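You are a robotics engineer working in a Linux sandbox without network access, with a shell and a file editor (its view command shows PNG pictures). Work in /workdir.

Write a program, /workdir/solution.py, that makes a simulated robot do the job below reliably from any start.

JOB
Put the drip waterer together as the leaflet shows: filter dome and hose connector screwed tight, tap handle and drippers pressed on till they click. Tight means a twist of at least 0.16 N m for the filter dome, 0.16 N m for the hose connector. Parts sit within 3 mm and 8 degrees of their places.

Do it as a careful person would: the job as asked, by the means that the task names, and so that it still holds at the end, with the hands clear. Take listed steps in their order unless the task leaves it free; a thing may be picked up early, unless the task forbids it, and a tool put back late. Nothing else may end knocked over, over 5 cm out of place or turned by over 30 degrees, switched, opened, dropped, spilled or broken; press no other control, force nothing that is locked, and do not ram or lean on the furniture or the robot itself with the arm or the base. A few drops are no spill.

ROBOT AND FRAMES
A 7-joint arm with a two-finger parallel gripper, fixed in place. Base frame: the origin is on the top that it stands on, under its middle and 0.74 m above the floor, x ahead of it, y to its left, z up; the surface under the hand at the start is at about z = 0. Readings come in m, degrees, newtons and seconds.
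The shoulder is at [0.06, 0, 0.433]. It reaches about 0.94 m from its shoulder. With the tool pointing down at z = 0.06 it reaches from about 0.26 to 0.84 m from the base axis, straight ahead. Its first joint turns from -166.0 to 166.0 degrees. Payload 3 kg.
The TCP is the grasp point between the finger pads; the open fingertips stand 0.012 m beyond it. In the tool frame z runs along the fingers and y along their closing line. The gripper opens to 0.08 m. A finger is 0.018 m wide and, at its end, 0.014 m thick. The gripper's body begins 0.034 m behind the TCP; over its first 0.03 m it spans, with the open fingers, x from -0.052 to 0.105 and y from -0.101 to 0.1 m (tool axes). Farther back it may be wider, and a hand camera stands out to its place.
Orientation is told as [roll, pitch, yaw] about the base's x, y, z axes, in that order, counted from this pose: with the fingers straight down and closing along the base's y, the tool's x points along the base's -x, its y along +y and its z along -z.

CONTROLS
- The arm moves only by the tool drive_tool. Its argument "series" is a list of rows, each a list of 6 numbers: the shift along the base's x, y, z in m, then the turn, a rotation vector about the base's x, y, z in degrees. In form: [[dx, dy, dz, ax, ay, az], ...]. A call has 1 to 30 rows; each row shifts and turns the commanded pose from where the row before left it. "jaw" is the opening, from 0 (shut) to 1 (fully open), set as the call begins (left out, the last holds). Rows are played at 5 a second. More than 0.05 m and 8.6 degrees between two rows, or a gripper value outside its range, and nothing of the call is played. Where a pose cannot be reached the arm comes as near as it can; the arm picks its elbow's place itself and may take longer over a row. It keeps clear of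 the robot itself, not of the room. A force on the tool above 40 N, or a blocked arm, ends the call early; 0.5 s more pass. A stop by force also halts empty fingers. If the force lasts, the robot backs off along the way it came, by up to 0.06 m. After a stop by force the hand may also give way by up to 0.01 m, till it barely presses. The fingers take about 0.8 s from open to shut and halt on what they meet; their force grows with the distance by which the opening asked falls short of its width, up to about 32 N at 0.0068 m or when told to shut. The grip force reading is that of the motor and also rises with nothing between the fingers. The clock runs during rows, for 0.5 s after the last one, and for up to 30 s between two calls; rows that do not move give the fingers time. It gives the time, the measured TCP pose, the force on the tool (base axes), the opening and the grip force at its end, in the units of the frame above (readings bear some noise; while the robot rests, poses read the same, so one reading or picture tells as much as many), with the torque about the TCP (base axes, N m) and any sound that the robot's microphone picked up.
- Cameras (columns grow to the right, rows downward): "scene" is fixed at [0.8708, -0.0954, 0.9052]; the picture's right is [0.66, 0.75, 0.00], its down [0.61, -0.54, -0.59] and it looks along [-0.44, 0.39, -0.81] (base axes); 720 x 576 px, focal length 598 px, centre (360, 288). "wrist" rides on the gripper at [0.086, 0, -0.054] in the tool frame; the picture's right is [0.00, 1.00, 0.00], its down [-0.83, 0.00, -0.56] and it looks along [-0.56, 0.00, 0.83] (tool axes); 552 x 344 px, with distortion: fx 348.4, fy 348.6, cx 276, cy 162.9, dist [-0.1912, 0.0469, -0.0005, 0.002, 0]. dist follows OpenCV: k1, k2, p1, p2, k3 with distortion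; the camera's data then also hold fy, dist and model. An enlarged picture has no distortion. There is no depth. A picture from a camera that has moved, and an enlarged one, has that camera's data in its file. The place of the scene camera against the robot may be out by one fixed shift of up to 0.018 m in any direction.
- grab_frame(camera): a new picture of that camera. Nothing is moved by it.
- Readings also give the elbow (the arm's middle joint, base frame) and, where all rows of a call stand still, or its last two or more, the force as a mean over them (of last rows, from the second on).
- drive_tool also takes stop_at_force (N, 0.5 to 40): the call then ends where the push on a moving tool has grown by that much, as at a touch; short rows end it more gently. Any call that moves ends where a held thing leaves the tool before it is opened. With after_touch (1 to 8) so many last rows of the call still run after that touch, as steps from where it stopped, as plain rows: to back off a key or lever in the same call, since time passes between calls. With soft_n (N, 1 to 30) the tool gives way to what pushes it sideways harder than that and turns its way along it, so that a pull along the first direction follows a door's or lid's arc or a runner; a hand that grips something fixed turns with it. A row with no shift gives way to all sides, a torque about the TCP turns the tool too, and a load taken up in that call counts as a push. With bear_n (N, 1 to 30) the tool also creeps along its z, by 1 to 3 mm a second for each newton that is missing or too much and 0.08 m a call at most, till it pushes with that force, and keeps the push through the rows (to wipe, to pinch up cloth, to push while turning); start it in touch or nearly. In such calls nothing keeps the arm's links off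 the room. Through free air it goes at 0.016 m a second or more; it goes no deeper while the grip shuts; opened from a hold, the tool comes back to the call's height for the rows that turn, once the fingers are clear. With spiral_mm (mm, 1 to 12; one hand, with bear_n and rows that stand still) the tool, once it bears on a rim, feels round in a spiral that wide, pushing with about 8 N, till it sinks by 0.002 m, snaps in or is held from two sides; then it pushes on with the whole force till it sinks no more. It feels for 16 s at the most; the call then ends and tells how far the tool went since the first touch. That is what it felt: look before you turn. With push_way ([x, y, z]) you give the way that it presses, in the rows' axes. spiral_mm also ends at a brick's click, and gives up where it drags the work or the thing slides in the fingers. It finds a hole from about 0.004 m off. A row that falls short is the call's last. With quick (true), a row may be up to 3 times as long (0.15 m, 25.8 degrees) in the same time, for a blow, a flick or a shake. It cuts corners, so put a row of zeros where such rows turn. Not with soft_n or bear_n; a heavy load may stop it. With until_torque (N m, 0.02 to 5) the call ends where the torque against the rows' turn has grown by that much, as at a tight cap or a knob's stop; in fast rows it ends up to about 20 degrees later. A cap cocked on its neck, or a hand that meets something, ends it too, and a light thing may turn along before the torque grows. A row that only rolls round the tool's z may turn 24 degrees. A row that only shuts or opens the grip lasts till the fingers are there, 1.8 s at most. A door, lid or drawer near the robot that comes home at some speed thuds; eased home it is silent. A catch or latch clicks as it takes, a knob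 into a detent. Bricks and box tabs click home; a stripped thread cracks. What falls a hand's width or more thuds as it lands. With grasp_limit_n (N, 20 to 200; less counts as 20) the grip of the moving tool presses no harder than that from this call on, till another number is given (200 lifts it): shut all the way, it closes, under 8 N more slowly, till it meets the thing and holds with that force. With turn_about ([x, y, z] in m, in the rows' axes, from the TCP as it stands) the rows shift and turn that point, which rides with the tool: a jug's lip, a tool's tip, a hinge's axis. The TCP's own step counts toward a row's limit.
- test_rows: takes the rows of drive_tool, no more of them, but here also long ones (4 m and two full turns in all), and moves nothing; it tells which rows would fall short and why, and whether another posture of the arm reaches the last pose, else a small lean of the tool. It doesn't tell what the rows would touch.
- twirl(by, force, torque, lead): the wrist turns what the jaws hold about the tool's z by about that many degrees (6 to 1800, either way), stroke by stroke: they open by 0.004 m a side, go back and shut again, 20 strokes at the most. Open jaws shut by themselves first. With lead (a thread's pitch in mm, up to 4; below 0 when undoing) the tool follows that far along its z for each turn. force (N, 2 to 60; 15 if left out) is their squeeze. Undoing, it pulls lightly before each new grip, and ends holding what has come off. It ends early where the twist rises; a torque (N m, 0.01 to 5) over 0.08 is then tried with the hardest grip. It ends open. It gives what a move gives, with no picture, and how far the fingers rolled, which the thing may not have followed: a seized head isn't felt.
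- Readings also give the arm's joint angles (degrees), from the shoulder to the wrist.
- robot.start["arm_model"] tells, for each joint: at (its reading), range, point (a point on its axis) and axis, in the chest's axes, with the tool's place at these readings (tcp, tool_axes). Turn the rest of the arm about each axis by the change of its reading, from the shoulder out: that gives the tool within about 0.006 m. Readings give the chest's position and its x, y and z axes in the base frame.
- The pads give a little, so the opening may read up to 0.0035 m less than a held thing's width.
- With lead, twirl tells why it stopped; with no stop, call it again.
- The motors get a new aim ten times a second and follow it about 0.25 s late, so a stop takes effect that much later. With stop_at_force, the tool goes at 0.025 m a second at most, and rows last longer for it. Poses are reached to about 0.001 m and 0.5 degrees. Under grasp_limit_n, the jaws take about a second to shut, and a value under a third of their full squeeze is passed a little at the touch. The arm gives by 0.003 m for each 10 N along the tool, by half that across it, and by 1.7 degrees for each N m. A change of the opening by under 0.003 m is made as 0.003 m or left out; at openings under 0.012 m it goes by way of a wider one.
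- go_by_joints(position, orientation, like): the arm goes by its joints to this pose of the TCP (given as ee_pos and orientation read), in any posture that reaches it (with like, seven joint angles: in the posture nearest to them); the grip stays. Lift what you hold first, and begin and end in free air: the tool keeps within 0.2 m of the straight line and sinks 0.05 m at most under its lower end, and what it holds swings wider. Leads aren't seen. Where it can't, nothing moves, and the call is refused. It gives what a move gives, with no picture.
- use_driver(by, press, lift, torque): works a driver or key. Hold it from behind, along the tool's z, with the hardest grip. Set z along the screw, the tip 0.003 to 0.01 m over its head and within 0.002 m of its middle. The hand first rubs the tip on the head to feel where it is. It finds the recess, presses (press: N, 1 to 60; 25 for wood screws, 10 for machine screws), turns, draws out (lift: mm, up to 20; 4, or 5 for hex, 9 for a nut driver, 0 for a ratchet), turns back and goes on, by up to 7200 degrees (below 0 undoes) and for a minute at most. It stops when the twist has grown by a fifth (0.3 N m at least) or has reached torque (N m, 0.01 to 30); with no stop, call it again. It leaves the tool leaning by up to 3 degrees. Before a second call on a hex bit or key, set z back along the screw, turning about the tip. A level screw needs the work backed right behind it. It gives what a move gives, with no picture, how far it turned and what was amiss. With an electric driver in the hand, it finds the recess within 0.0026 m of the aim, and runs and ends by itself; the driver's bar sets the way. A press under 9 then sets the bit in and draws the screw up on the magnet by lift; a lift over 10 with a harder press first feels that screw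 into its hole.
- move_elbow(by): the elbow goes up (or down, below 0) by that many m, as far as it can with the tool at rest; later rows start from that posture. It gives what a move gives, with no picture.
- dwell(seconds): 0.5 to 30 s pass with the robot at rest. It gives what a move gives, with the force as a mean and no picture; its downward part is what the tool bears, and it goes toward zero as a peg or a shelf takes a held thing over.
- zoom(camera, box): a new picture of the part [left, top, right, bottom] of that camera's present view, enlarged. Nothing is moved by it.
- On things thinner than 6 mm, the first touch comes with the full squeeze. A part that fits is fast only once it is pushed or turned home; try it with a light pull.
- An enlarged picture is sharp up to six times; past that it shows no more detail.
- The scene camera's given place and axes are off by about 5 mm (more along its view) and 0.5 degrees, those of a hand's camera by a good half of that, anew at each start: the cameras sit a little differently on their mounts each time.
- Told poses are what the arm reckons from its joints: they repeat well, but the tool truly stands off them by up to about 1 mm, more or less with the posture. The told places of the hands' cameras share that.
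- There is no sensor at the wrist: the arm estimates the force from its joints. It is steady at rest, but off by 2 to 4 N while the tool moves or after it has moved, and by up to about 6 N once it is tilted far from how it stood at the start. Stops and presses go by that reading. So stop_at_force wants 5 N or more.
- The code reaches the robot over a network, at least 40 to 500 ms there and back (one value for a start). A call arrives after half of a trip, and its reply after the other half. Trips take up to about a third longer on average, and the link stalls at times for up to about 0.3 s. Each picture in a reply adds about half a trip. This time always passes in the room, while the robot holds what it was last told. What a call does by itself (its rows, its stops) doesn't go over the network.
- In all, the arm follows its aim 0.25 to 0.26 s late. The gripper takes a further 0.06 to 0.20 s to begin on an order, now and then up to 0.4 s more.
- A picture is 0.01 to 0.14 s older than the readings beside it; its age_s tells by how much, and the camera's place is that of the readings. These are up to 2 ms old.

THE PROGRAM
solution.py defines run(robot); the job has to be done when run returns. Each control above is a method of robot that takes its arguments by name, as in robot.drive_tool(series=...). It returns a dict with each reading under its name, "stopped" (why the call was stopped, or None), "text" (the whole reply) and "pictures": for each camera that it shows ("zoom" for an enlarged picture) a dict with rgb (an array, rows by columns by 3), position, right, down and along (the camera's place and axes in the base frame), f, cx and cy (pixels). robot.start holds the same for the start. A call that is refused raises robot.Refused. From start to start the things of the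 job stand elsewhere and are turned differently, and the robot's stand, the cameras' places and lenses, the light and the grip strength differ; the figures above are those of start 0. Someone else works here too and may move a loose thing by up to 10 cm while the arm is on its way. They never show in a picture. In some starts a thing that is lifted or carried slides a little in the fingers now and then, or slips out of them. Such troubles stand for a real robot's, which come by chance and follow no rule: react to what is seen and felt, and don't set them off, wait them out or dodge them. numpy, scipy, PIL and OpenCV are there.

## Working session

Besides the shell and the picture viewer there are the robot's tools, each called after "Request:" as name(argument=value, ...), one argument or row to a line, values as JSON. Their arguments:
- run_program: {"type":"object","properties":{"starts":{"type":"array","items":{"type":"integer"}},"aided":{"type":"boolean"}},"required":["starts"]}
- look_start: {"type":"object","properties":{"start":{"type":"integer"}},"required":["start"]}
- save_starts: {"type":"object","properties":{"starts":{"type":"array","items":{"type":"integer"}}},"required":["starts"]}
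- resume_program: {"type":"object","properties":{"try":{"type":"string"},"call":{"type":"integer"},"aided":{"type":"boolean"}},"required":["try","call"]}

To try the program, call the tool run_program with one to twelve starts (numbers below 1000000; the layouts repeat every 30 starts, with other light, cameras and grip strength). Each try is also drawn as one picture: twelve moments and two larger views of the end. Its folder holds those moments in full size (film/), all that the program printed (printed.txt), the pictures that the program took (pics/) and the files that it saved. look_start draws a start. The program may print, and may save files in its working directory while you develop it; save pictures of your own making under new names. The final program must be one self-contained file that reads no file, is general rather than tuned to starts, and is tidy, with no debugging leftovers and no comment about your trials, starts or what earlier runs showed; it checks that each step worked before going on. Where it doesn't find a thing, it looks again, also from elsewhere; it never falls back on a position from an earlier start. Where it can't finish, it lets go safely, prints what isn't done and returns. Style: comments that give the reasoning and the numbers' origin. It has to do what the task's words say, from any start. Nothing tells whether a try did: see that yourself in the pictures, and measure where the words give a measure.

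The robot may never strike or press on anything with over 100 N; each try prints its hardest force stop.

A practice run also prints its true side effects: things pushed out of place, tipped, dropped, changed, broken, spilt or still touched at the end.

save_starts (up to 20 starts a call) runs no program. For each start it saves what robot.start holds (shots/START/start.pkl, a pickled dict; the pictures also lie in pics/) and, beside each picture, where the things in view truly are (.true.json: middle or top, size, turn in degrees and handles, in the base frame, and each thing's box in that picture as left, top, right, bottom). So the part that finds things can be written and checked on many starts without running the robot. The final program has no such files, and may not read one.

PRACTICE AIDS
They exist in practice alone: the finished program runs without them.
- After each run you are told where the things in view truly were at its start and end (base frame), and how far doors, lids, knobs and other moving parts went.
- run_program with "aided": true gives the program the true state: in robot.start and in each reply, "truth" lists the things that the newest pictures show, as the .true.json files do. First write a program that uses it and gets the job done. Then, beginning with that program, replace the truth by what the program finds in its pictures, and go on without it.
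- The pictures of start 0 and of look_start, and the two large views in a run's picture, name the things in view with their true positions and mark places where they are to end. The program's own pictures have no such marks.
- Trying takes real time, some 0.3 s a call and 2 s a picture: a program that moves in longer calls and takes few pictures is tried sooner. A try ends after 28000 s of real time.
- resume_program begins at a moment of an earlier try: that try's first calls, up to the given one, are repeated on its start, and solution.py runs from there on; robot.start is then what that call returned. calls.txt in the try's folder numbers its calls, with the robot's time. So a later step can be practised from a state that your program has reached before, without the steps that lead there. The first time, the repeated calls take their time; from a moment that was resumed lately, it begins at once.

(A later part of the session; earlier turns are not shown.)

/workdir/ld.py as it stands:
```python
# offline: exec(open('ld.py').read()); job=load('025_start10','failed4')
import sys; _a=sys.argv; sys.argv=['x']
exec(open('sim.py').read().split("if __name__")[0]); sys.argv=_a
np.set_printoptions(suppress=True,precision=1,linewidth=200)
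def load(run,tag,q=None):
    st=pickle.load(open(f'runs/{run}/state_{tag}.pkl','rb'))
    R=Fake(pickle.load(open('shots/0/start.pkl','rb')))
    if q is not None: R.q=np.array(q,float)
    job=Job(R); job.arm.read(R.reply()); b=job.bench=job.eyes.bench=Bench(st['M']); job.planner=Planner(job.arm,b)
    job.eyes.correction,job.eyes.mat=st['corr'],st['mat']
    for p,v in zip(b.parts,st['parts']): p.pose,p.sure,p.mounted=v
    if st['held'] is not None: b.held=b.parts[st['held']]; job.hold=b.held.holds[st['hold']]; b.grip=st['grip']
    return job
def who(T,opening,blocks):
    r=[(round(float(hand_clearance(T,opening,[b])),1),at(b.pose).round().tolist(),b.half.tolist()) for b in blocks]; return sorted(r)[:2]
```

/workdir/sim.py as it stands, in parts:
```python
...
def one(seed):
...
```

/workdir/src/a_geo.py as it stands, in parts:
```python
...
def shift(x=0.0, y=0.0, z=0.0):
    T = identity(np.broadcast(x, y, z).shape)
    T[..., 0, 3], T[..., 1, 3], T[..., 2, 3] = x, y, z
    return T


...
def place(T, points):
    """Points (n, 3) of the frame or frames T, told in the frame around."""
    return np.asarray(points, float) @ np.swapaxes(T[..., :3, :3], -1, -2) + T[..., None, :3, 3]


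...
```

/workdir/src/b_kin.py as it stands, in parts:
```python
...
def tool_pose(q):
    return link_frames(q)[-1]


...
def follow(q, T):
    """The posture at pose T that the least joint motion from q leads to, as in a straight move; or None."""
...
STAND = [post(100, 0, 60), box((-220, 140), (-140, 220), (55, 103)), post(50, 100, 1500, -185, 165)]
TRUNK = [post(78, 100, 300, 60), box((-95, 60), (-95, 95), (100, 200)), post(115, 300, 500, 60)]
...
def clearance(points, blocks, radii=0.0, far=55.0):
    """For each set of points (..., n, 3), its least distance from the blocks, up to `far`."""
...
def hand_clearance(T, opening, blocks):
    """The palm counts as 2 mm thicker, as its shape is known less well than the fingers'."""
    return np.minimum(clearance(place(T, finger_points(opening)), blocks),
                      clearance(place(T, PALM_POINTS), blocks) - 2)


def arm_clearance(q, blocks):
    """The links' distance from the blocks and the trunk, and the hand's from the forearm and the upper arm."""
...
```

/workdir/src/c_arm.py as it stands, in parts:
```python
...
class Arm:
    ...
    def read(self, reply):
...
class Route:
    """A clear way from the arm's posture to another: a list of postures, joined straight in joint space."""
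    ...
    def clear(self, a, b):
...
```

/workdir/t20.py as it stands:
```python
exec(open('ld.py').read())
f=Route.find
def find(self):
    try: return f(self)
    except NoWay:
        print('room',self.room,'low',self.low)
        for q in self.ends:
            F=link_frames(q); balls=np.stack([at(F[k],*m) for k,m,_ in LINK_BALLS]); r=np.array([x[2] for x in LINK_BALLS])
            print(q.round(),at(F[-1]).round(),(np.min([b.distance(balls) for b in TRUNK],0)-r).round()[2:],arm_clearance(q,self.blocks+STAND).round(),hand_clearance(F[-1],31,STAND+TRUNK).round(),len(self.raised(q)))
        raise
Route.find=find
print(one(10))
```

```bash
cd /workdir && cat src/f_things.py src/g_bench.py
```

```text
# ---------------------------------------------------------------------------
# The things of the job. Sizes were measured in close pictures of the hand's camera.
# The manifold's frame lies on the table under its middle: x runs from the inlet to the
# last outlet, and y points to the leaflet.
# ---------------------------------------------------------------------------

MAT_TOP, BODY_TOP, NECK_TOP = 8.0, 50.0, 69.0
INLET_X, TAP_X, FILTER_X = -145.0, -88.0, -20.0
OUTLET_X = 46.0 + 35.0 * np.arange(4)
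INLET = [lathe((10, 50), (10, 59.5), (8.6, 61)) + [INLET_X, 0, 0]]
TAP = [place(shift(TAP_X) @ turn("z", 30), lathe((10.9, 50), (10.9, 55), sides=6)),
       brick(3.2, 3.2, 55, 67) + [TAP_X, 0, 0]]
OUTLETS = [[lathe((2.9, 50), (2.9, 57.7), (1.8, 61), sides=16) + [x, 0, 0]] for x in OUTLET_X]
BORE = [lathe((12.5, NECK_TOP)) + [FILTER_X, 0, 0]]
BRASS = INLET + TAP + sum(OUTLETS, [])

MAT = box((-400, 400), (-160, 170), (-50, MAT_TOP))
TABLE = box((-2000, 2000), (-2000, 2000), (-200, 0))
BASE_PLATE = box((-180, 180), (-45, 45), (0, 18))
CORNER_STOPS = [box(sorted((160 * i, 188 * i)), sorted((26 * j, 53 * j)), (0, 18)) for i in (-1, 1) for j in (-1, 1)]
BODY = [box((-166, 166), (-17, 17), (0, BODY_TOP)), post(27.5, 0, 55, FILTER_X), post(18.5, 0, NECK_TOP, FILTER_X)]
FITTINGS = [post(10, 0, 61, INLET_X), post(11, 0, 55, TAP_X), post(5, 0, 67, TAP_X)] + [post(3, 0, 61, x) for x in OUTLET_X]
RING_RAILS = [box((x - 3, x + 3), (22, 98), (0, 18)) for x in (-264, -236)]
RING_REST = box((-267, -233), (22, 98), (0, 18))
# The leaflet leans back by 28 degrees from y = 180 to the window sill; the wall is behind it.
LEAFLET = [Block(shift(0, 180) @ turn("x", -28) @ shift(0, 40, 150), np.array([210.0, 40.0, 160.0])),
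           box((-210, 210), (180, 380), (0, 4))]
LEAFLET_TOP = LEAFLET[0].moved(shift(0, 37, 70))      # too high up for a part to show in front of it
WALL = [box((-2000, 2000), (330, 900), (245, 300)), box((-2000, 2000), (380, 900), (0, 2000))]


UPRIGHT, UPSIDE_DOWN = (0, 0), (180, 0)


@dataclass
class Hold:
    """A way to pinch a part: along which of its axes, how high up, and how wide it is there."""
    axis: str
    height: float
    width: float
    backs: tuple = (0, 3, 6)        # how far the TCP may stay behind that point
    final: bool = True              # whether the part can be mounted in this hold
    out: float = 0.0                # how far the pinch is from the part's axis

    @property
    def opening(self):
        """7 mm to spare on each side; inside the ring there is room for 4."""
        return self.width + (8 if self.out else 14)


@dataclass(eq=False)
class Part:
    """A loose part. Its frame lies in the middle of the face that is down once it is mounted."""
    name: str
    colour: str
    pieces: list            # convex pieces that make up its outline
    blocks: list            # its bulk, for keeping clear of it
    rests: list             # turns about its x and y that it can come to rest in
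    holds: list
    seat: tuple             # x and z of its frame on the manifold, and z of the top of what it goes on
    joint: str              # "laid", "pushed", "screwed" or "clicked"
    pitch: float = 0.0      # of its thread; both threads take three turns
    lean: float = 5.0       # it settles when let go with this tilt: two thirds of what tips it over
    drop: float = 0.0       # how far over its seat it has to be let go
    over: float = 0.0       # the top of anything higher that it has to pass over on its way down
    push: tuple = None      # the height of the face that fingertips can press on, and their opening for it
    tone: float = None      # its log(red / green), where another part has a like colour
    cap: list = None        # the piece that alone shows its colour from afar
    core: np.ndarray = None         # a piece of another colour between them: the cartridge's grey mesh
    round: bool = True
    convex: bool = False    # see-through, latticed or a ring: its patch of colour is taken by the hull
    reversible: bool = False        # both its ends are alike
    pose: np.ndarray = None
    sure: float = 0.0       # how well the last sighting bore that pose out, from 0 to 1
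    mounted: bool = False

    def __post_init__(self):
        self.points = np.vstack(self.pieces)
        self.rim = self.seat[2] - self.seat[1]
        self.rise = max(self.seat[2], self.over) - self.seat[1]
        self.patch = [self.points] if self.convex else self.pieces
        self.outline = self.patch if self.joint == "laid" else self.pieces
        self.height = self.points[:, 2].max()
        self.radius = length(self.points[:, :2]).max()
        self.skin = np.vstack([block.skin(9) for block in self.blocks])
        self.slants = [0, -10, 10, -20, 20] if self.joint == "clicked" else [0]     # of the hand that mounts it
        self.shams = []     # places where something was taken for it that a close look did not bear out

    def middle(self, T=None):
        return at(self.pose if T is None else T, z=self.height / 2)

    def resting(self, rest, yaw, x, y, level):
        """Its pose in that rest, with its middle over (x, y) and its lowest point at z = level."""
        T = turn("x", rest[0]) @ turn("y", rest[1]) @ shift(z=-self.height / 2)
        return shift(x, y, level - place(T, self.points)[:, 2].min()) @ turn("z", yaw) @ T

    def tilt(self, T=None):
        return angle((self.pose if T is None else T)[..., :3, 2], UP)

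    def nudged(self, T, x):
        """The pose T shifted by x[:3] and turned by x[3:6] about the part's middle."""
        middle = self.middle(T)
        return shift(*middle) @ step(x) @ shift(*-middle) @ T

    def alike(self, T):
        """The poses that can't be told from T."""
        return [T] + [T @ shift(z=self.height) @ turn("x", 180)] * self.reversible


def make_parts():
    """The parts in the order of the leaflet's steps 2 to 7."""
    sector = np.array([(r * np.cos(a), r * np.sin(a), z) for r in (19.5, 27) for a in (0, np.pi / 12) for z in (0, 5)])
    ring = [place(turn("z", a), sector) for a in range(0, 360, 15)]
    cartridge = [lathe((11, 0), (12, 1), (12, 5)), lathe((12, 23), (12, 25)), lathe((12, 43), (12, 47), (11, 48))]
    dome = [lathe((25.3, 0), (25.3, 17.6)), lathe((22.3, 17.6), (22.3, 55.5), (20.9, 57.7), (13, 59.4), (4, 60))]
    connector = [lathe((15.6, 0), (15.6, 17), (13, 20.5)), lathe((8.2, 20.5), (8.2, 28.5)),
                 lathe((6.6, 28.5), (6.6, 32.5)), lathe((6.6, 32), (7.8, 33), (7.8, 39), (5.8, 43))]
    handle = [brick(8, 8, 0, 12, 0.6), brick(24, 6, 12, 28, 3)]
    dripper = [lathe((9.4, 0), (9.4, 19.5), (3.3, 22)), lathe((3.3, 22), (2.6, 27.3), sides=12),
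               lathe((2.6, 27.3), (3.3, 28), (1.8, 33), sides=12)]
    parts = [
        Part("sealing ring", "red", ring, [post(27, 0, 5)], [UPRIGHT],
             [Hold("x", 2.5, 9, (10.2,), out=22.5)], (FILTER_X, 55, NECK_TOP), "laid",
             drop=15.5, push=(5, 42), convex=True, reversible=True),
        Part("filter cartridge", "yellow", cartridge, [post(12, 0, 48)], [UPRIGHT, (90, 0)],
             [Hold("x", 40, 24, (0,)), Hold("x", 28, 24, final=False), Hold("z", 24, 48, final=False)],
             (FILTER_X, 55, NECK_TOP), "pushed",
             lean=15, push=(48, 0), tone=0.16, cap=cartridge[2:], core=lathe((11, 5), (11, 43)), convex=True, reversible=True),
        Part("filter dome", "blue", dome, [post(25.5, 0, 18), post(22.5, 18, 60)], [UPRIGHT, (95, 0)],
             [Hold("x", 40, 46, (0,)), Hold("z", 30, 60, (16, 19), final=False)],      # endwise it is held by its rim
             (FILTER_X, 58.4, NECK_TOP), "screwed", pitch=3.0, lean=25, over=103, convex=True),
        Part("hose connector", "yellow", connector, [post(16, 0, 20.5), post(8.2, 20.5, 43)], [UPRIGHT, (109, 0)],
             [Hold("x", 13, 31)], (INLET_X, 50.5, 61), "screwed", pitch=1.7, lean=33, tone=0.34),
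        Part("tap handle", "orange", handle, [box((-8, 8), (-8, 8), (0, 12)), box((-24, 24), (-6, 6), (12, 28))],
             [UPRIGHT, (97, 0), UPSIDE_DOWN, (0, 37)],
             [Hold("x", 20, 48, (0, 3, 6, 9), final=False), Hold("z", 14, 28, (0, 3, 6, 9), final=False), Hold("y", 21, 12, (6,))],
             (TAP_X, 56, 67), "clicked", lean=15, push=(28, 0), round=False),
    ]
    for colour, x in zip(("red", "black", "green", "white"), OUTLET_X):
        parts.append(Part(f"{colour} dripper", colour, dripper, [post(9.5, 0, 21), post(3.3, 21, 33)],
                          [UPRIGHT, (89, 0)], [Hold("x", 12, 18.8), Hold("z", 16.5, 33, final=False)],
                          (x, 50.5, 61), "clicked", lean=25, push=(21.5, 9)))
    return parts


def corners(blocks):
    return [block.skin(15 if block.round else 1e4) for block in blocks]


def find_manifold(picture):
    """The manifold's pose to some millimetres, from its dark green plate and its two big brass fittings."""
    cell = 5.0
    x, y = np.meshgrid(*[np.arange(-900, 900, cell)] * 2)

    def from_above(colour, z):
        points = np.stack([x, y, np.full_like(x, z)], -1)
        pixels = picture.pixels(points)
        shown = picture.inside(pixels) & (place(inv(picture.pose), points)[..., 2] > 50)
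        return picture.sample(picture.colour(colour), pixels) * shown

    plate, brass = from_above("plate", 18), from_above("yellow", 57)
    brass = ramp(cv2.blur(brass, (3, 3)) - cv2.blur(brass, (11, 11)), 0, 0.4)
    brass = cv2.GaussianBlur(cv2.dilate(brass, np.ones((2, 2))), (0, 0), 0.8)
    u, v = np.meshgrid(*[cell * np.arange(-44, 45)] * 2)
    best = (0.0, None)
    for yaw in np.arange(0, 360, 1.5):
        c, s = np.cos(np.radians(yaw)), np.sin(np.radians(yaw))
        # The body hides the plate's middle, so only the rim counts, against what lies round it.
        outside = np.maximum(np.abs(c * u + s * v) - 180, np.abs(c * v - s * u) - 45)
        rim, around = (outside > -15) & (outside <= 0), (outside > 0) & (outside < 25)
        match = cv2.filter2D(plate, -1, np.float32(rim / rim.sum() - 2 * around / around.sum()))
        for along in (INLET_X, TAP_X):
            move = np.float32([[1, 0, -along * c / cell], [0, 1, -along * s / cell]])
            match = match * (0.6 + 0.4 * cv2.warpAffine(brass, move, brass.shape))
        match *= (y * c - x * s > 100) & (np.hypot(x, y) < 800)       # in reach, and facing the robot
        k = np.unravel_index(np.argmax(match), match.shape)
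        if match[k] > best[0]:
            best = (match[k], shift(x[k], y[k]) @ turn("z", yaw))
    log("manifold score", float(best[0]) * 100)  # DEV
    return best[1] if best[0] > 0.18 else None


def blobs(picture, part, hidden):
    """Filled masks of the patches that have the part's colour."""
    mask = np.uint8((picture.colour(part.colour) > 0.5) & (hidden == 0))
    gaps = [int(np.clip(picture.f / 170, 1, 9)) if part.convex else 1]
    if part.core is not None:       # from afar the cartridge shows as three rings, 18 mm apart
        gaps.append(min(50, int(11 * picture.scale(picture.on_level(np.array(picture.size[::-1]) / 2, MAT_TOP)))))
    for gap in gaps:
        closed = cv2.morphologyEx(mask, cv2.MORPH_CLOSE, cv2.getStructuringElement(cv2.MORPH_ELLIPSE, (2 * gap + 1,) * 2))
        if part.colour in ("black", "white", "blue"):       # drops shadow lines, edges of the mat and grain
            closed = cv2.morphologyEx(closed, cv2.MORPH_OPEN, np.ones((3, 3), np.uint8))
        outlines = cv2.findContours(closed, cv2.RETR_EXTERNAL, cv2.CHAIN_APPROX_SIMPLE)[0]
        for outline in sorted(outlines, key=cv2.contourArea, reverse=True)[:25]:
            if cv2.contourArea(outline) > 25:
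                blob = np.zeros_like(mask)
                cv2.fillPoly(blob, [cv2.convexHull(outline) if part.convex else outline], 1)
                yield blob


def centroid(mask):
    m = cv2.moments(mask, True)
    return np.array([m["m10"], m["m01"]]) / max(m["m00"], 1), m["m00"]


def compare(blob, mask):
    """The overlap of two masks when laid middle on middle, and the shift in pixels that this takes."""
    off = centroid(blob)[0] - centroid(mask)[0]
    mask = np.roll(mask, np.rint(off[::-1]).astype(int), (0, 1))
    return np.count_nonzero(mask & blob) / np.count_nonzero(mask | blob), off


def guesses(picture, part, blob, ground):
    """Poses of rest at the height `ground` that explain the blob, as (overlap, pose)."""
    middle, area = centroid(blob)
    spot = picture.on_level(middle, ground + 12)
    typical = picture.scale(spot) ** 2 * part.radius * (2 * part.height if part.height > 10 else 3 * part.radius)
    if not 0.2 < area / typical < 2.0:
        return []
    doubt = 0.0
    if part.tone is not None:
        tone = np.median(picture.tones[0][(blob > 0) & (picture.colour(part.colour) > 0.5)])
        doubt = 2.5 * max(0.0, abs(tone - part.tone) - 0.07)
    found = []
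    for rest, outline in [(rest, part.patch) for rest in part.rests] + [(UPRIGHT, part.cap)] * bool(part.cap):
        plain = rest in (UPRIGHT, UPSIDE_DOWN)
        for yaw in [0] if plain and part.round else range(0, 180 if plain else 360, 15):
            T = part.resting(rest, yaw, 0, 0, ground)
            z = place(T, np.vstack(outline))[:, 2].mean()
            T = shift(*picture.on_level(middle, z)[:2]) @ T
            overlap, off = compare(blob, picture.paint(outline, inv(picture.pose) @ T))
            T = shift(*(picture.on_level(middle + off, z) - picture.on_level(middle, z))) @ T
            # The cartridge and the dome are set out standing; many a lying pose has much the same outline.
            unlikely = 0.1 * (part.convex and not plain)
            found.append((overlap - doubt - unlikely, T))
    return found


def meeting(pictures, pixels):
    """The point nearest to the rays through one pixel of each picture."""
    rays = np.array([unit(picture.ray(pixel)) for picture, pixel in zip(pictures, pixels)])
    across = np.eye(3) - rays[:, :, None] * rays[:, None]
    return np.linalg.solve(across.sum(0), sum(A @ at(picture.pose) for A, picture in zip(across, pictures)))


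def free_guesses(pictures, part, patches):
    """Poses at any slope and height that explain a blob in each of two pictures, as (overlap, pose)."""
    middles = np.array([centroid(blob)[0] for blob in patches])
    middle, found = meeting(pictures, middles), []
    for tilt in range(0, 91 if part.reversible else 181, 15):
        ways = max(1, round(18 * np.sin(np.radians(tilt))))
        for yaw, spin in itertools.product(np.arange(ways) * 360 / ways, [0] if part.round else range(0, 180, 30)):
            T = shift(*middle) @ turn("z", yaw) @ turn("x", tilt) @ turn("z", spin) @ shift(z=-part.height / 2)
            overlaps, offs = zip(*[compare(blob, picture.paint(part.patch, inv(picture.pose) @ T))
                                   for picture, blob in zip(pictures, patches)])
            found.append((np.mean(overlaps), shift(*meeting(pictures, middles + offs) - middle) @ T))
    return found


# ---------------------------------------------------------------------------
# What is known of the bench, and finding the parts in a picture of it.
# ---------------------------------------------------------------------------

class Bench:
    def __init__(self, manifold):
        self.manifold = manifold
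        self.parts = make_parts()
        self.held = self.grip = None      # the part in the hand, and the tool's pose in that part's frame

    def ground(self, point):
        """The height of what lies under the point: the rails, the manifold's plate, the mat or the table."""
        local = np.r_[at(inv(self.manifold), *point)[:2], 4.0]
        for block in (RING_REST, BASE_PLATE, MAT):
            if block.distance(local) < 0:
                return block.pose[2, 3] + block.half[2]
        return 0.0

    def levels(self, picture, pixel):
        """The heights of what a part seen at this pixel may rest on: the ground, or else the manifold's top."""
        point = picture.on_level(pixel, MAT_TOP + 12)
        x, y, _ = at(inv(self.manifold), *point)
        if abs(x) < 600 and -450 < y < 380:
            yield self.ground(point)
            for block, top in ((BODY[0], BODY_TOP), (BODY[2], NECK_TOP)):
                if block.distance(at(inv(self.manifold), *picture.on_level(pixel, top + 12)[:2], 4)) < 3:
                    yield top

    def obstacles(self, but=None, margin=0.0):
        """Everything but the part `but` and what the hand holds; loose parts count as `margin` bigger."""
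        fixed = [TABLE, MAT, BASE_PLATE] + CORNER_STOPS + BODY + FITTINGS + RING_RAILS + LEAFLET + WALL
        blocks = [block.moved(self.manifold) for block in fixed]
        for part in self.parts:
            if part not in (but, self.held) and part.sure:
                blocks += [block.moved(part.pose, 0.0 if part.mounted else margin) for block in part.blocks]
        return blocks

    def loose(self, but=None):
        return [block.moved(part.pose) for part in self.parts for block in part.blocks
                if part.sure and not part.mounted and part not in (but, self.held)]

    def seat(self, part):
        return self.manifold @ shift(part.seat[0], 0, part.seat[1])

    def from_seat(self, part):
        """How far the part was from its seat when last seen, as seen from above."""
        return np.inf if part.pose is None else length((part.middle() - at(self.seat(part)))[:2])

    def on_seat(self, part):
        off = inv(self.seat(part)) @ min(part.alike(part.pose), key=part.tilt)
        square = part.round or abs(wrap(heading(off[:2, 0]), 180)) < 10
        aside, tilt = (6, 40) if part.joint == "laid" else (3, 8)        # the ring may hang aslant round the neck
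        return length(off[:2, 3]) < aside and off[2, 3] < part.rim + 2 and part.tilt(off) < tilt and square

    def fingers(self, picture):
        """Where the fingers cover the picture."""
        pieces = [(piece + [0, picture.opening / 2, 0]) * [1, side, 1] for piece in corners(FINGER) for side in (1, -1)]
        return grown(picture.paint(pieces, inv(picture.pose) @ picture.tool), picture.f / 90)

    def clutter(self, picture, part=None, T=None):
        """Where the picture shows things that could be taken for the part, or that hide it at the pose T."""
        # Shadows, lettering and gleams can pass for black or white on anything.
        plain = part is None or part.colour in ("black", "white")
        things = [([block], corners([block]), self.manifold, plain) for block in BODY + LEAFLET[:1]]
        things += [([block], corners([block]), self.manifold, plain or part.colour in ("yellow", "orange")) for block in FITTINGS]
        things += [(other.blocks, other.patch, other.pose, plain or other.colour == part.colour or other is self.held)
                   for other in self.parts if other is not part and (other.mounted or other is self.held)]
        rays = None if T is None else np.linspace(at(picture.pose), place(T, part.skin[::3]), 40)[:-2]
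        view = inv(picture.pose)
        mask = picture.paint(corners([LEAFLET_TOP]), view @ self.manifold) | picture.paint(corners(STAND + TRUNK), view)
        for blocks, pieces, pose, alike in things:
            if alike or (T is not None and clearance(place(inv(pose), rays), blocks).min() < 0):
                mask |= picture.paint(pieces, view @ pose)
        return grown(mask, picture.f / 120) | self.fingers(picture)

    def mat_colour(self, picture):
        """The mat's colour in the picture, or None where little of it shows."""
        u, v = grid(np.arange(4, picture.size[1], 8), np.arange(4, picture.size[0], 8))
        x, y = place(inv(self.manifold), picture.on_level(np.c_[u, v], MAT_TOP)).T[:2]
        bare = (np.abs(x) < 390) & (np.abs(y - 5) < 155) & ((np.abs(x) > 195) | (np.abs(y) > 60))
        bare &= self.clutter(picture)[v, u] == 0
        return np.median(picture.raw[v[bare], u[bare]], 0) if bare.mean() > 0.15 else None

    def spot(self, picture, part):
        """Poses that the part may have in the picture, as (overlap, pose), the best first."""
        found, hidden = [], self.clutter(picture, part)
        fringe = grown(np.pad(hidden[1:-1, 1:-1], 1, constant_values=1), 2)
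        for blob in blobs(picture, part, hidden):
            cut = 0.15 * (blob & fringe).any()        # it may be the tip of something bigger
            for ground in self.levels(picture, centroid(blob)[0]):
                for overlap, T in guesses(picture, part, blob, ground):
                    shams = sum(length(part.middle(T) - sham) < 25 for sham in part.shams)
                    found.append((overlap - cut - 0.15 * shams - 0.1 * (ground >= BODY_TOP), T))
        leaflet = LEAFLET[0].moved(self.manifold)         # its drawings seem to lie inside it
        found = [(overlap, T) for overlap, T in found if leaflet.distance(part.middle(T)) > 0]
        for rival in self.parts:        # two parts of one colour can't both be the same patch
            if rival.colour == part.colour and rival not in (part, self.held) and rival.sure:
                found = [(overlap, T) for overlap, T in found
                         if overlap > rival.sure or length(part.middle(T) - rival.middle()) > 22]
        return sorted(found, key=lambda guess: -guess[0])

    def shows(self, picture, part, T):
        """The share of the part's image at pose T that has its colour; None if that place is out of sight."""
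        mask = picture.paint(part.pieces, inv(picture.pose) @ T) > 0
        open_view = mask & (self.clutter(picture, part, T) == 0)
        if not picture.inside(picture.pixels(place(T, part.skin))).all() or open_view.sum() <= 0.7 * mask.sum():
            return None
        return float(np.mean(picture.colour(part.colour)[open_view] > 0.5))

    def notice(self, picture):
        """Brings the loose parts' places up to date from a wide picture, as someone may have moved them."""
        for part in self.parts:
            if part.mounted or part is self.held:
                continue
            share = self.shows(picture, part, part.pose) if part.sure else None
            if share is not None and share < 0.1:
                log("   gone:", part.name)  # DEV
                part.sure = 0.0
            for overlap, T in self.spot(picture, part)[:1]:
                # A second patch of the colour has to look very right to count against a known place.
                elsewhere = part.sure and share is None and length(part.middle(T) - part.middle()) > 25
                if overlap > max(0.45, min(part.sure, 0.78) if elsewhere else part.sure):
                    if part.pose is not None and length(part.middle(T) - part.middle()) > 25: log("   moved:", part.name, part.middle(), part.middle(T), overlap)  # DEV
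                    part.pose, part.sure = T, overlap

    def refine(self, pictures, part, T):
        """The pose near T that suits the part's outline in the pictures, and its support in each."""
        # On even ground a part keeps its height and slope; at an edge, or leaning on something, it may have any.
        ways = 1.2 * max(part.radius, part.height / 2) * np.vstack([np.eye(3)[:2], -np.eye(3)[:2]])
        grounds = [self.ground(part.middle(T) + way) for way in ways]
        slope = min(abs(part.tilt(same) - sum(rest)) for rest in part.rests for same in part.alike(T))
        spread, reach = [3, 3, 0.7, 2, 2, 10] if abs(T[2, 2]) < 0.99 else [3, 3, 0.4, 0.2, 0.2, 10], 3
        if np.ptp(grounds) or slope > 5 or abs(place(T, part.points)[:, 2].min() - grounds[0]) > 2:
            spread, reach = [4, 4, 4, 7, 7, 10], 5
        # The tool stands off its told pose a little differently at each picture.
        sights = [Sight(picture, part.outline, part.colour,
                        lambda x, k=k, back=inv(picture.pose): back @ shift(*np.r_[x[6:], 0, 0, 0][3 * k:3 * k + 3]) @ part.nudged(T, x),
                        self.clutter(picture, part, T), part.core) for k, picture in enumerate(pictures)]
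        x, _ = fit(sights, spread + [0.5] * (3 * len(pictures) - 3), reach)
        show(f"refine {part.name}", sights, x)  # DEV
        found = part.nudged(T, x)
        if part.round:          # its spin doesn't show, so the fit must not change it
            found = found @ turn("z", -heading((inv(T) @ found)[:2, 0]))
        return found, [sight.support * min(1.0, sight.count / 25) for sight in sights]

    def judge(self, pictures, part, found):
        """The guess whose edges the pictures bear out best, refined, as (merit, pose); the pose is None if none holds."""
        tried, best = [], (0.0, None)
        for overlap, T in sorted(found, key=lambda guess: -guess[0]):
            if overlap < 0.4 or len(tried) == 5:
                break
            axes = slice(2 if part.round else 0, 3)         # a round part's spin makes no difference
            if all(length(part.middle(T) - part.middle(other)) > 6 or angle(same[:3, axes].T, other[:3, axes].T).max() > 40
                   for other in tried for same in part.alike(T)):
                tried.append(T)
                T, supports = self.refine(pictures, part, T)
                log("   guess", part.name, overlap, np.array(supports), part.middle(T), part.tilt(T))  # DEV
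                if min(supports) > 0.5 and overlap / 2 + np.mean(supports) > best[0]:
                    best = (overlap / 2 + np.mean(supports), T)
        return best

    def measure(self, pictures, part):
        """The part's pose from close pictures, or None."""
        merit, T = self.judge(pictures, part, sum((self.spot(picture, part) for picture in pictures), []))
        if merit < 1.2 and len(pictures) == 2:      # a part that has fallen may lean on something or lie on top of it
            patches = []
            for picture in pictures:
                near = grown(picture.paint([part.points], inv(picture.pose) @ part.pose), 8 * picture.scale(part.middle()))
                patches.append(max(blobs(picture, part, self.clutter(picture, part)), key=lambda blob: (blob & near).sum(), default=None))
            if all(blob is not None for blob in patches):
                other = self.judge(pictures, part, free_guesses(pictures, part, patches))
                log("   free", merit, other[0])  # DEV
                T = other[1] if other[0] > merit + 0.1 else T
        return T
```

```bash
cd /workdir && cat src/h_eyes.py; OMP_NUM_THREADS=1 python t20.py
```

```text
# ---------------------------------------------------------------------------
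# Looking with the hand's camera.
# ---------------------------------------------------------------------------

# Spots on the manifold's frame to look at from high up: first the mat, then what lies round it.
SURVEY = [(0, -60), (-270, -60), (270, -60), (-270, 70), (270, 70), (0, 70)]
OUTSKIRTS = [(0, -260), (-280, -260), (280, -260), (-480, 0), (480, 0), (-380, 230), (380, 230)]
# Distance, elevations and rolls of the camera for a close look: the best first, then for parts that are hard to get at.
CLOSE_VIEWS = [(190, [56, 70], [0]), (220, [35, 45, 60, 80], [0, 45, -45]), (300, [30, 45, 60, 80], [0, 90, -90, 180])]


class Eyes:
    def __init__(self, arm):
        self.arm = arm
        self.lens = Picture(arm.robot.start["pictures"]["wrist"])
        self.mount = inv(arm.pose) @ self.lens.told
        self.correction = np.eye(4)
        self.mat = None
        self.bench = None

    def snap(self, point=None, field=None):
        """A picture: the whole view, or the part of it that is `field` mm wide at the point."""
        size = np.array(self.lens.size[::-1])
        middle, half = size / 2, size / 2
        if point is not None:
            seen = at(inv(self.arm.pose @ self.mount), *point)
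            half = half * np.clip(self.lens.f * field / max(seen[2], 1) / size[0], 1 / 6, 1)
            middle = np.clip(self.lens.lens(seen), half, size - half)
        raw = self.arm.robot.zoom(camera="wrist", box=[int(v) for v in np.r_[middle - half, middle + half]])
        picture = Picture(raw["pictures"]["zoom"], self.correction, self.mat, self.arm.opening, self.arm.pose)
        if self.bench and self.bench.held:
            self.bench.held.pose = self.arm.pose @ inv(self.bench.grip)
        mat = self.bench.mat_colour(picture) if self.bench else None
        if mat is not None:
            self.mat = mat
            picture.balance(mat)
        return picture

    def glance(self):
        picture = self.snap()
        self.bench.notice(picture)
        return picture

    def face(self, point, distance, azimuths, elevations, rolls=(0,), unlike=None, margin=20.0):
        """Brings the camera to look at the point, from the handiest of these directions. False if none will do."""
        arm, blocks = self.arm, self.bench.obstacles()
        azimuth, elevation, roll = grid(azimuths, elevations, rolls)
        camera = shift(*point) @ turn("z", azimuth) @ turn("y", -90 - elevation) @ turn("z", roll - 90) @ shift(z=-distance)
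        T = camera @ inv(self.mount)
        tilt = angle(T[:, :3, 2], -UP)
        ok = tilt < 62
        if unlike is not None:
            ok &= angle(camera[:, :3, 2], unlike) > 28
        tall = [block for block in blocks + STAND + TRUNK if block.distance(point) > 22]
        ok &= clearance(np.linspace(at(camera), point, 24).swapaxes(0, 1), tall) > 10
        ok[ok] = hand_clearance(T[ok], 80, blocks + STAND + TRUNK) > margin
        options = []
        for k in np.flatnonzero(ok):
            for q, cost in itertools.islice(arm.choices(T[k], blocks, margin), 1):
                options.append((cost + tilt[k] / 40, k, q))
        for _, _, q in sorted(options)[:3]:
            try:
                arm.travel(q, blocks, margin)
            except NoWay:
                continue
            arm.grip(80)        # takes the fingers out of the view and lets the arm come to rest
            return True
        return False

    def overlook(self, x, y, margin=20.0):
        """A wide view down on that spot of the manifold's frame. False if the camera can't get there."""
        point, yaw = at(self.bench.manifold, x, y, MAT_TOP), heading(self.bench.manifold[:2, 0])
        return (self.face(point, 380, yaw + np.array([-120, -90, -60]), [90, 78, 66], [0, 180, 20, -20], margin=margin)
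                or self.face(point, 380, np.arange(0, 360, 30), [75, 60, 45], [0, 180], margin=margin))

    def sweep(self):
        """Pictures in which the manifold may show: the first ones, then from a ring high round the shoulder."""
        arm = self.arm
        yield Picture(arm.robot.start["pictures"]["scene"])
        yield self.snap()
        bearing = heading(arm.pose[:2, 3])
        for swing in (0, -45, -90, 45, 90):
            T = turn("z", bearing + swing) @ shift(380, 0, 430) @ turn("y", -35) @ FINGERS_DOWN
            q, _ = next(arm.choices(T, [TABLE]), (None, None))
            if q is not None and abs(wrap(bearing + swing)) < 110:
                arm.travel(q, [TABLE.moved(shift(z=min(280, arm.pose[2, 3] - 40)))])
                arm.wait()
                yield self.snap()
                yield Picture(arm.robot.grab_frame(camera="scene")["pictures"]["scene"])

    def survey(self):
        """Finds the manifold and the parts, and learns how the camera really sits on the hand."""
        for picture in self.sweep():
            rough = find_manifold(picture)
            if rough is not None:
                self.bench = Bench(rough)
                # The scene camera may misplace things by 35 mm, so the first way keeps that much farther off.
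                better = find_manifold(self.snap()) if self.overlook(*SURVEY[0], margin=50.0) else None
                if better is not None:
                    self.bench.manifold = better
                    break
        else:
            raise Trouble("the manifold was not found")
        self.glance()
        for spot in SURVEY[1:] + OUTSKIRTS:
            if (spot in SURVEY or not all(part.sure for part in self.bench.parts)) and self.overlook(*spot):
                self.glance()
        for _ in range(3):
            if self.calibrate():
                return
        raise Trouble("the manifold could not be measured")

    def fittings(self, picture, view):
        """Sights of the manifold's bare brass fittings and of the filter's bore."""
        hidden = self.bench.fingers(picture)
        for part in self.bench.parts:
            if part.sure:
                hidden |= grown(picture.paint([part.points], inv(picture.pose) @ part.pose), picture.f / 100)
        return [Sight(picture, BRASS, "yellow", view, hidden), Sight(picture, BORE, "dark", view, hidden)]

    def calibrate(self):
        """Fits the camera's seat on the hand and the manifold's pose together, to views from all round."""
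        manifold, pictures = self.bench.manifold, []
        for x, azimuth in ((-105, -90), (-105, -160), (-10, -120), (-10, -20), (95, -30), (95, -150)):
            point, azimuth = at(manifold, x, 0, 55), heading(manifold[:2, 0]) + azimuth
            if any(self.face(point, 170, azimuth + np.array([-wide, 0, wide]), [56, 70]) for wide in (20, 45)):
                self.glance()
                pictures.append(self.snap(point, 170))
        sights = []
        for k, picture in enumerate(pictures):
            sights += self.fittings(picture, lambda x, k=k, told=picture.told: inv(told @ step(x[:6]))
                                    @ shift(*x[10 + 3 * k:13 + 3 * k]) @ manifold @ shift(*x[6:9]) @ turn("z", x[9]))
        if len(pictures) < 4:
            return False
        # Spreads: the camera's seat as the robot's description tells, the manifold as found, the arm's 1 mm.
        spread = [3, 3, 3, 0.35, 0.35, 0.35, 6, 6, 0.4, 2] + [0.4] * (3 * len(pictures))
        x, _ = fit(sights, spread, 12)
        x, _ = fit(sights, spread, 4, x)
        log("calibration", x[:6], x[6:10], np.abs(x[10:]).max(), np.array([s.support for s in sights]))  # DEV
        self.correction = step(x[:6])
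        self.bench.manifold = manifold @ shift(*x[6:9]) @ turn("z", x[9])
        return np.median([sight.support for sight in sights[::2]]) > 0.55

    def search(self, part):
        """Wide views, nearest to where the part was last seen first, until it shows."""
        last = np.zeros(3) if part.pose is None else at(inv(self.bench.manifold), *part.middle())
        spots = sorted(SURVEY + OUTSKIRTS, key=lambda spot: length(spot - last[:2]))
        for spot in [last[:2]] + spots:
            if self.overlook(*spot):
                self.glance()
                if part.sure:
                    return
        part.shams = []
        raise Lost(f"the {part.name} is nowhere to be seen")

    def locate(self, part):
        """Measures the loose part's pose from two sides, and returns the pictures."""
        for _ in range(4):
            if not part.sure:
                self.search(part)
            pictures = []
            for _ in range(6):
                point, unlike = part.middle(), pictures[0].pose[:3, 2] if pictures else None
                if not any(self.face(point, distance, np.arange(0, 360, 30), elevations, rolls, unlike)
                           for distance, elevations, rolls in CLOSE_VIEWS):
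                    break
                self.glance()
                moved = length(part.middle() - point) > 25
                pictures = [] if moved else pictures + [self.snap(part.middle(), 150)]
                if not part.sure or len(pictures) == 2:
                    break
            T = self.bench.measure(pictures, part) if pictures and part.sure else None
            if T is not None:
                part.pose, part.sure, part.shams = T, 1.0, []
                log("located", part.name, part.middle(), "tilt", part.tilt(), "heading", heading(T[:3, 2]))  # DEV
                return pictures
            keep("unmeasured", pictures[-1]) if pictures else 0  # DEV
            part.sure = 0.0
            part.shams.append(part.middle())
        raise Trouble(f"the {part.name} could not be measured")

    def in_hand(self, over_seat):
        """The grip as a picture shows it, or None. Over the seat, the same view corrects the manifold's place."""
        arm, bench, part, grip = self.arm, self.bench, self.bench.held, self.bench.grip
        arm.wait()
        picture = self.snap(part.middle(arm.pose @ inv(grip)), 135)
        back = inv(picture.pose) @ arm.pose
        # Between flat pads a part can slide along them and swing about the closing line, and little else.
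        spread = np.array([1.5, 0.6, 3, 1, 3, 1] if not part.holds[0].out else [1.5, 1, 2, 4, 4, 4])
        sag = np.r_[-arm.pose[2, :3] * [1, 0, 1], 0, 0, 0]
        best = (0.4, None)
        for swung, slid in itertools.product((0, -7, 7, -15, 15), (0, 5, 10)):
            held = step(slid * sag) @ turn("y", swung) @ inv(grip)
            sight = Sight(picture, part.outline, part.colour, lambda x: back @ step(x) @ held, bench.fingers(picture), part.core)
            # Faint edges can feign a swing, so one counts only if it makes the outline fit much better.
            x = None
            for turning, reach in ((0.03, 3.5), (1, 1.5)):
                x, _ = fit([sight], spread * np.repeat([1, turning], 3), reach, x)
                support = sight.support * min(1.0, sight.count / 25)
                if support > best[0] + (0.12 if swung or turning == 1 else 0.05):
                    best = (support, step(x) @ held)
                    show(f"held {part.name}", [sight], x)  # DEV
            if best[0] > (0.75 if slid or swung else 0.55):
                break
        keep("lost", picture) if best[0] < 0.6 else 0  # DEV
        if best[1] is not None:
            log("in hand", part.name, best[0], difference(inv(grip), best[1]))  # DEV
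            part.pose = arm.pose @ best[1]
        if over_seat:
            manifold, picture = bench.manifold, self.snap(at(part.pose), 135)
            sights = self.fittings(picture, lambda x: inv(picture.pose) @ manifold @ shift(*x))
            x, _ = fit(sights, [1, 1, 0.2], 3)
            show("seat", sights, x)  # DEV
            log("seat", x, sights[0].support, sights[0].count)  # DEV
            if sights[0].support > 0.5:
                bench.manifold = manifold @ shift(x[0], x[1])
        return None if best[1] is None else inv(best[1])

    def inspect(self, part):
        """The part's shift and turn from its seat, in the manifold's axes; None if it isn't on it."""
        bench, seat = self.bench, self.bench.seat(part)
        self.arm.wait()
        for azimuth in (None, -60, -120):
            if azimuth is not None and not self.face(part.middle(seat), 190, heading(seat[:2, 0]) + azimuth + np.array([-20, 0, 20]), [50, 65]):
                continue
            picture = self.snap(part.middle(seat), 135)
            view = inv(picture.pose)
            hidden = bench.fingers(picture)
            if part.joint == "laid":
                hidden |= picture.paint([lathe((19, 55), (19, 70))], view @ bench.manifold @ shift(FILTER_X))
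            outline = part.cap or part.outline        # the cartridge's foot is out of sight in the bore
            for other in bench.parts:
                if other.mounted and other.seat[0] != part.seat[0]:
                    hidden |= picture.paint(other.pieces, view @ other.pose)
            for height in (0, 5, 10):
                sight = Sight(picture, outline, part.colour, lambda x: view @ seat @ step(x), hidden)
                x, _ = fit([sight], [0.7, 0.7, 6, 2, 2, 4], 3.5, np.r_[0.0, 0, height, 0, 0, 0])
                show(f"seated {part.name}", [sight], x)  # DEV
                log("seated?", part.name, x, sight.support, sight.count)  # DEV
                if sight.support > 0.55 and sight.count > 25:
                    return x
        return None


room [ 7.7 23.7] low [22.5 29. ]
[   9.   31.   -7.  162.  -88.   25. -133.] [237. -21.  52.] [78. 47.  1. 91. 71. 86.] 16.0 14.0 1
[-13.  59.  -6.  89. -10.  85. -12.] [ 497. -194.   51.] [314. 338. 399. 412. 483. 456.] 55.0 53.0 6
10 ring:M0 cart:M0 dome:M0 conn:s31 **there is no clear way to the next pose @[ -56. -148.] r186 t109** hand:s57M0 red:s49M9 bla:r0s36M0 gre:s36M0 whi:s29M0 25s
```

```bash
cd /workdir && cat > t21.py <<'EOF'
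exec(open('ld.py').read())
f=Route.find
def find(self):
    try: return f(self)
    except NoWay:
        q=self.ends[0]; T=tool_pose(q); arm=self.arm
        for d in [(0,0,5),(0,0,10),(0,0,20),(0,0,30),(0,0,60),(20,0,10),(40,0,20)]:
            p=follow(q,shift(*d)@T)
            if p is None: print(d,'none'); continue
            TT=tool_pose(p)
            print(d,p.round(),'hand',hand_clearance(TT,arm.opening,self.blocks).round(1),hand_clearance(TT,arm.opening,STAND+TRUNK).round(1),'arm',arm_clearance(p,self.blocks+STAND).round(1),'load',clearance(place(TT,arm.load),self.blocks).round(1),clearance(place(TT,arm.load),STAND+TRUNK).round(1),self.clear(q,p))
        raise
Route.find=find
print(one(10))
EOF
OMP_NUM_THREADS=1 python t21.py; cat mc.py
```

```text
(0, 0, 5) [   9.   30.   -7.  163.  -87.   25. -134.] hand 11.1 13.6 arm 12.9 load 23.5 55.0 True
(0, 0, 10) [   9.   28.   -7.  164.  -85.   25. -135.] hand 11.1 14.0 arm 10.0 load 28.5 55.0 True
(0, 0, 20) [   8.   25.   -7.  165.  -83.   26. -138.] hand 12.2 14.3 arm 5.2 load 38.5 55.0 False
(0, 0, 30) [   8.   22.   -7.  167.  -81.   26. -141.] hand 14.1 14.2 arm 1.0 load 48.5 55.0 False
(0, 0, 60) [   7.   13.   -6.  172.  -72.   28. -150.] hand 14.5 28.3 arm -11.3 load 55.0 55.0 False
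(20, 0, 10) [   8.   28.   -7.  162.  -81.   26. -140.] hand -6.5 33.8 arm 22.9 load 28.5 55.0 False
(40, 0, 20) [   7.   25.   -6.  162.  -75.   27. -146.] hand -18.9 53.0 arm 32.9 load 38.5 55.0 False
10 ring:M0 cart:M0 dome:M0 conn:s31 **there is no clear way to the next pose @[ -56. -148.] r186 t109** hand:s57M0 red:s49M9 bla:r0s36M0 gre:s36M0 whi:s29M0 25s
# fallen parts: can they be taken?  python mc.py from to
exec(open('ld.py').read())
def fallen(seed):
    rng=np.random.default_rng(seed); B,st=scene(seed%11); M=B.manifold
    k=rng.choice([1,1,2,3,3,4,4,5,6,7,8,5,6,7,8]); p=B.parts[k]
    for q in B.parts[:k]: q.mounted=True; q.pose=B.seat(q)
    high=[b for b in B.obstacles(but=p) if at(b.pose,z=b.half[2])[2]>1]+STAND
    def rest(T):
        P=place(T,p.skin); L=place(inv(M),P); g=np.where((np.abs(L[:,0])<400)&(L[:,1]>-160)&(L[:,1]<170),8.,0)
        c=at(inv(M),*p.middle(T)); on=abs(c[0])<400 and -160<c[1]<170
        return shift(z=(8. if on else 0)-place(T,p.points)[:,2].min())@T
    def room(T):
        P=place(T,p.points if len(p.points)<250 else p.points[::2]); P=P[P[:,2]>P[:,2].min()+1.5]
        return clearance(P,high)
    while True:
        a=p.middle(); b=at(B.seat(p)); c=a+rng.uniform()**2*(b-a)+np.r_[rng.normal(0,25,2),0]
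        yaw=rng.uniform(0,360); T=rest(p.resting(p.rests[1],yaw,c[0],c[1],8.))
        if room(T)>1: break
    d=unit(np.cross(T[:3,2],UP))*rng.choice([-1,1]); far=rng.exponential(90 if k in(1,5,6,7,8) else 25); hit=False
    for s in range(int(far)):
        N=rest(shift(*d)@T)
        if room(N)<0.3:
            hit=True
            for tries in range(rng.choice([0,60])):   # swings round to lie along it
                N=rest(shift(*d*.7)@p.nudged(T,np.r_[rng.normal(0,.5,2),0,0,0,rng.normal(0,5)]))
                if room(N)>0.3: T=N
            break
        T=N
    p.pose=T
    R=Fake(st); job=Job(R); job.arm.read(R.reply()); job.bench=job.eyes.bench=B; job.planner=Planner(job.arm,B)
    return job,p,hit
def test(seed):
    job,p,hit=fallen(seed); t=time.time(); m=job.planner.take(p,p.pose); M=job.bench.manifold
    return m is not None,f'{seed} {p.name} hit={hit} at {at(inv(M),*p.middle()).round()} hd {heading((inv(M)@p.pose)[:2,2]):.0f} r{length(p.middle()[:2]-SHOULDER[:2]):.0f} base {p.middle()[:2].round()} {time.time()-t:.0f}s',hit
if __name__=='__main__':
    from multiprocessing import Pool
    seeds=range(int(sys.argv[1]),int(sys.argv[2])) if len(sys.argv)==3 else [int(x) for x in sys.argv[1].split(',')]
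    R=Pool().map(test,seeds,1)
    for ok,l,_ in R:
        if not ok: print(l)
    print(sum(r[0] for r in R),'of',len(R),'hits',sum(r[2] for r in R))
```

```bash
cd /workdir && cat t19.py; for r in runs/030_start15 runs/033_start*; do echo $r; python t19.py $r 2>&1 | head -20; done
```

```text
exec(open('ld.py').read())
import re
for l in open('runs/'+sys.argv[1]+'/log.txt'):
    if l.startswith('refused'):
        a,b=[np.array(eval(x)) for x in re.findall(r'\[.*?\]',l)]
        for n,q in(('no ',a),('yes',b)):
            F=link_frames(q); balls=np.stack([at(F[k],*m) for k,m,_ in LINK_BALLS]); r=np.array([x[2] for x in LINK_BALLS])
            print(n,q.round(),at(F[-1]).round(),'balls-trunk',(np.min([b.distance(balls) for b in TRUNK],0)-r).round()[2:],'stand',arm_clearance(q,STAND).round(),'hand',hand_clearance(F[-1],45,TRUNK).round(),hand_clearance(F[-1],45,STAND).round(), len(postures(F[-1])))
runs/030_start15
Traceback (most recent call last):
  File "/workdir/t19.py", line 3, in <module>
    for l in open('runs/'+sys.argv[1]+'/log.txt'):
             ~~~~^^^^^^^^^^^^^^^^^^^^^^^^^^^^^^^^
FileNotFoundError: [Errno 2] No such file or directory: 'runs/runs/030_start15/log.txt'
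runs/033_start103
Traceback (most recent call last):
  File "/workdir/t19.py", line 3, in <module>
    for l in open('runs/'+sys.argv[1]+'/log.txt'):
             ~~~~^^^^^^^^^^^^^^^^^^^^^^^^^^^^^^^^
FileNotFoundError: [Errno 2] No such file or directory: 'runs/runs/033_start103/log.txt'
runs/033_start128
Traceback (most recent call last):
  File "/workdir/t19.py", line 3, in <module>
    for l in open('runs/'+sys.argv[1]+'/log.txt'):
             ~~~~^^^^^^^^^^^^^^^^^^^^^^^^^^^^^^^^
FileNotFoundError: [Errno 2] No such file or directory: 'runs/runs/033_start128/log.txt'
runs/033_start42
Traceback (most recent call last):
  File "/workdir/t19.py", line 3, in <module>
    for l in open('runs/'+sys.argv[1]+'/log.txt'):
             ~~~~^^^^^^^^^^^^^^^^^^^^^^^^^^^^^^^^
FileNotFoundError: [Errno 2] No such file or directory: 'runs/runs/033_start42/log.txt'
runs/033_start45
Traceback (most recent call last):
  File "/workdir/t19.py", line 3, in <module>
    for l in open('runs/'+sys.argv[1]+'/log.txt'):
             ~~~~^^^^^^^^^^^^^^^^^^^^^^^^^^^^^^^^
FileNotFoundError: [Errno 2] No such file or directory: 'runs/runs/033_start45/log.txt'
runs/033_start71
Traceback (most recent call last):
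  File "/workdir/t19.py", line 3, in <module>
    for l in open('runs/'+sys.argv[1]+'/log.txt'):
             ~~~~^^^^^^^^^^^^^^^^^^^^^^^^^^^^^^^^
FileNotFoundError: [Errno 2] No such file or directory: 'runs/runs/033_start71/log.txt'
runs/033_start99
Traceback (most recent call last):
  File "/workdir/t19.py", line 3, in <module>
    for l in open('runs/'+sys.argv[1]+'/log.txt'):
             ~~~~^^^^^^^^^^^^^^^^^^^^^^^^^^^^^^^^
FileNotFoundError: [Errno 2] No such file or directory: 'runs/runs/033_start99/log.txt'
```

```bash
cd /workdir && for r in 030_start15 $(ls runs | grep ^033_start); do echo $r; python t19.py $r 2>&1 | head -12; done
```

```text
030_start15
no  [ -8.  40.  22. 158.  76.  30. -31.] [202. 148.  45.] balls-trunk [ 92.  58. 107.  20. 101.  92.] stand 35.0 hand 21.0 -3.0 97
yes [ -7.  39.  22. 158.  76.  31. -31.] [209. 152.  47.] balls-trunk [ 95.  62. 112.  24. 107.  98.] stand 39.0 hand 27.0 3.0 98
no  [-138.   42.   54.  173. -115.   27.  -11.] [238. -96. 123.] balls-trunk [ 34.  -3. -49.  40.  12.  34.] stand -34.0 hand 7.0 49.0 51
yes [-112.   25.   40.  153. -112.   22.  -28.] [ 233. -310.  122.] balls-trunk [109. 104.  89. 174. 127. 159.] stand 55.0 hand 53.0 53.0 116
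no  [-141.   55.   45.  169. -123.   33.  -16.] [240. -95.  93.] balls-trunk [ 43.  -2. -39.  41.  10.  48.] stand -24.0 hand 7.0 17.0 61
yes [-136.   55.   63.  148. -123.   25.  -21.] [ 353. -302.  159.] balls-trunk [134. 122. 111. 194. 147. 191.] stand 55.0 hand 53.0 53.0 113
no  [-134.   50.   46.  169. -123.   32.   -8.] [238. -97.  93.] balls-trunk [ 48.   5. -37.  47.  12.  48.] stand -22.0 hand 7.0 21.0 63
yes [-109.   37.   44.  163. -124.   24.  -16.] [ 264. -130.   90.] balls-trunk [76. 49. 12. 96. 44. 78.] stand 27.0 hand 42.0 20.0 78
no  [-138.   42.   54.  173. -115.   27.  -11.] [238. -97. 123.] balls-trunk [ 35.  -3. -49.  40.  12.  34.] stand -34.0 hand 7.0 49.0 51
yes [-105.   27.   39.  165. -121.   17.  -39.] [ 237. -138.  105.] balls-trunk [64. 40.  7. 89. 34. 61.] stand 22.0 hand 33.0 29.0 55
033_start103
033_start128
no  [-44.   5.  59. 166. -62.  21. -60.] [340. 105. 165.] balls-trunk [ 44.  34.  29. 106. 126. 138.] stand 44.0 hand 53.0 53.0 83
yes [-14.  11.  30. 165. -65.  10. -78.] [328. 148. 148.] balls-trunk [ 53.  45.  30. 110. 125. 140.] stand 45.0 hand 53.0 53.0 98
033_start42
033_start45
no  [-118.   50.   35.  161. -135.   21.    6.] [240. -96.  63.] balls-trunk [75. 34. 12. 78. 14. 65.] stand 27.0 hand 8.0 8.0 74
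yes [-104.   35.   36.  159. -104.   13.   -5.] [ 275. -158.   90.] balls-trunk [ 93.  68.  31. 120.  88. 113.] stand 46.0 hand 53.0 53.0 130
no  [-121.   52.   36.  162. -133.   23.    2.] [240. -96.  63.] balls-trunk [71. 29.  7. 75. 14. 65.] stand 22.0 hand 8.0 8.0 74
yes [ -88.   40.   36.  155. -122.   -2.  -43.] [338. -38. 122.] balls-trunk [105.  80.  49. 131.  74. 100.] stand 55.0 hand 53.0 53.0 115
033_start71
033_start99
```

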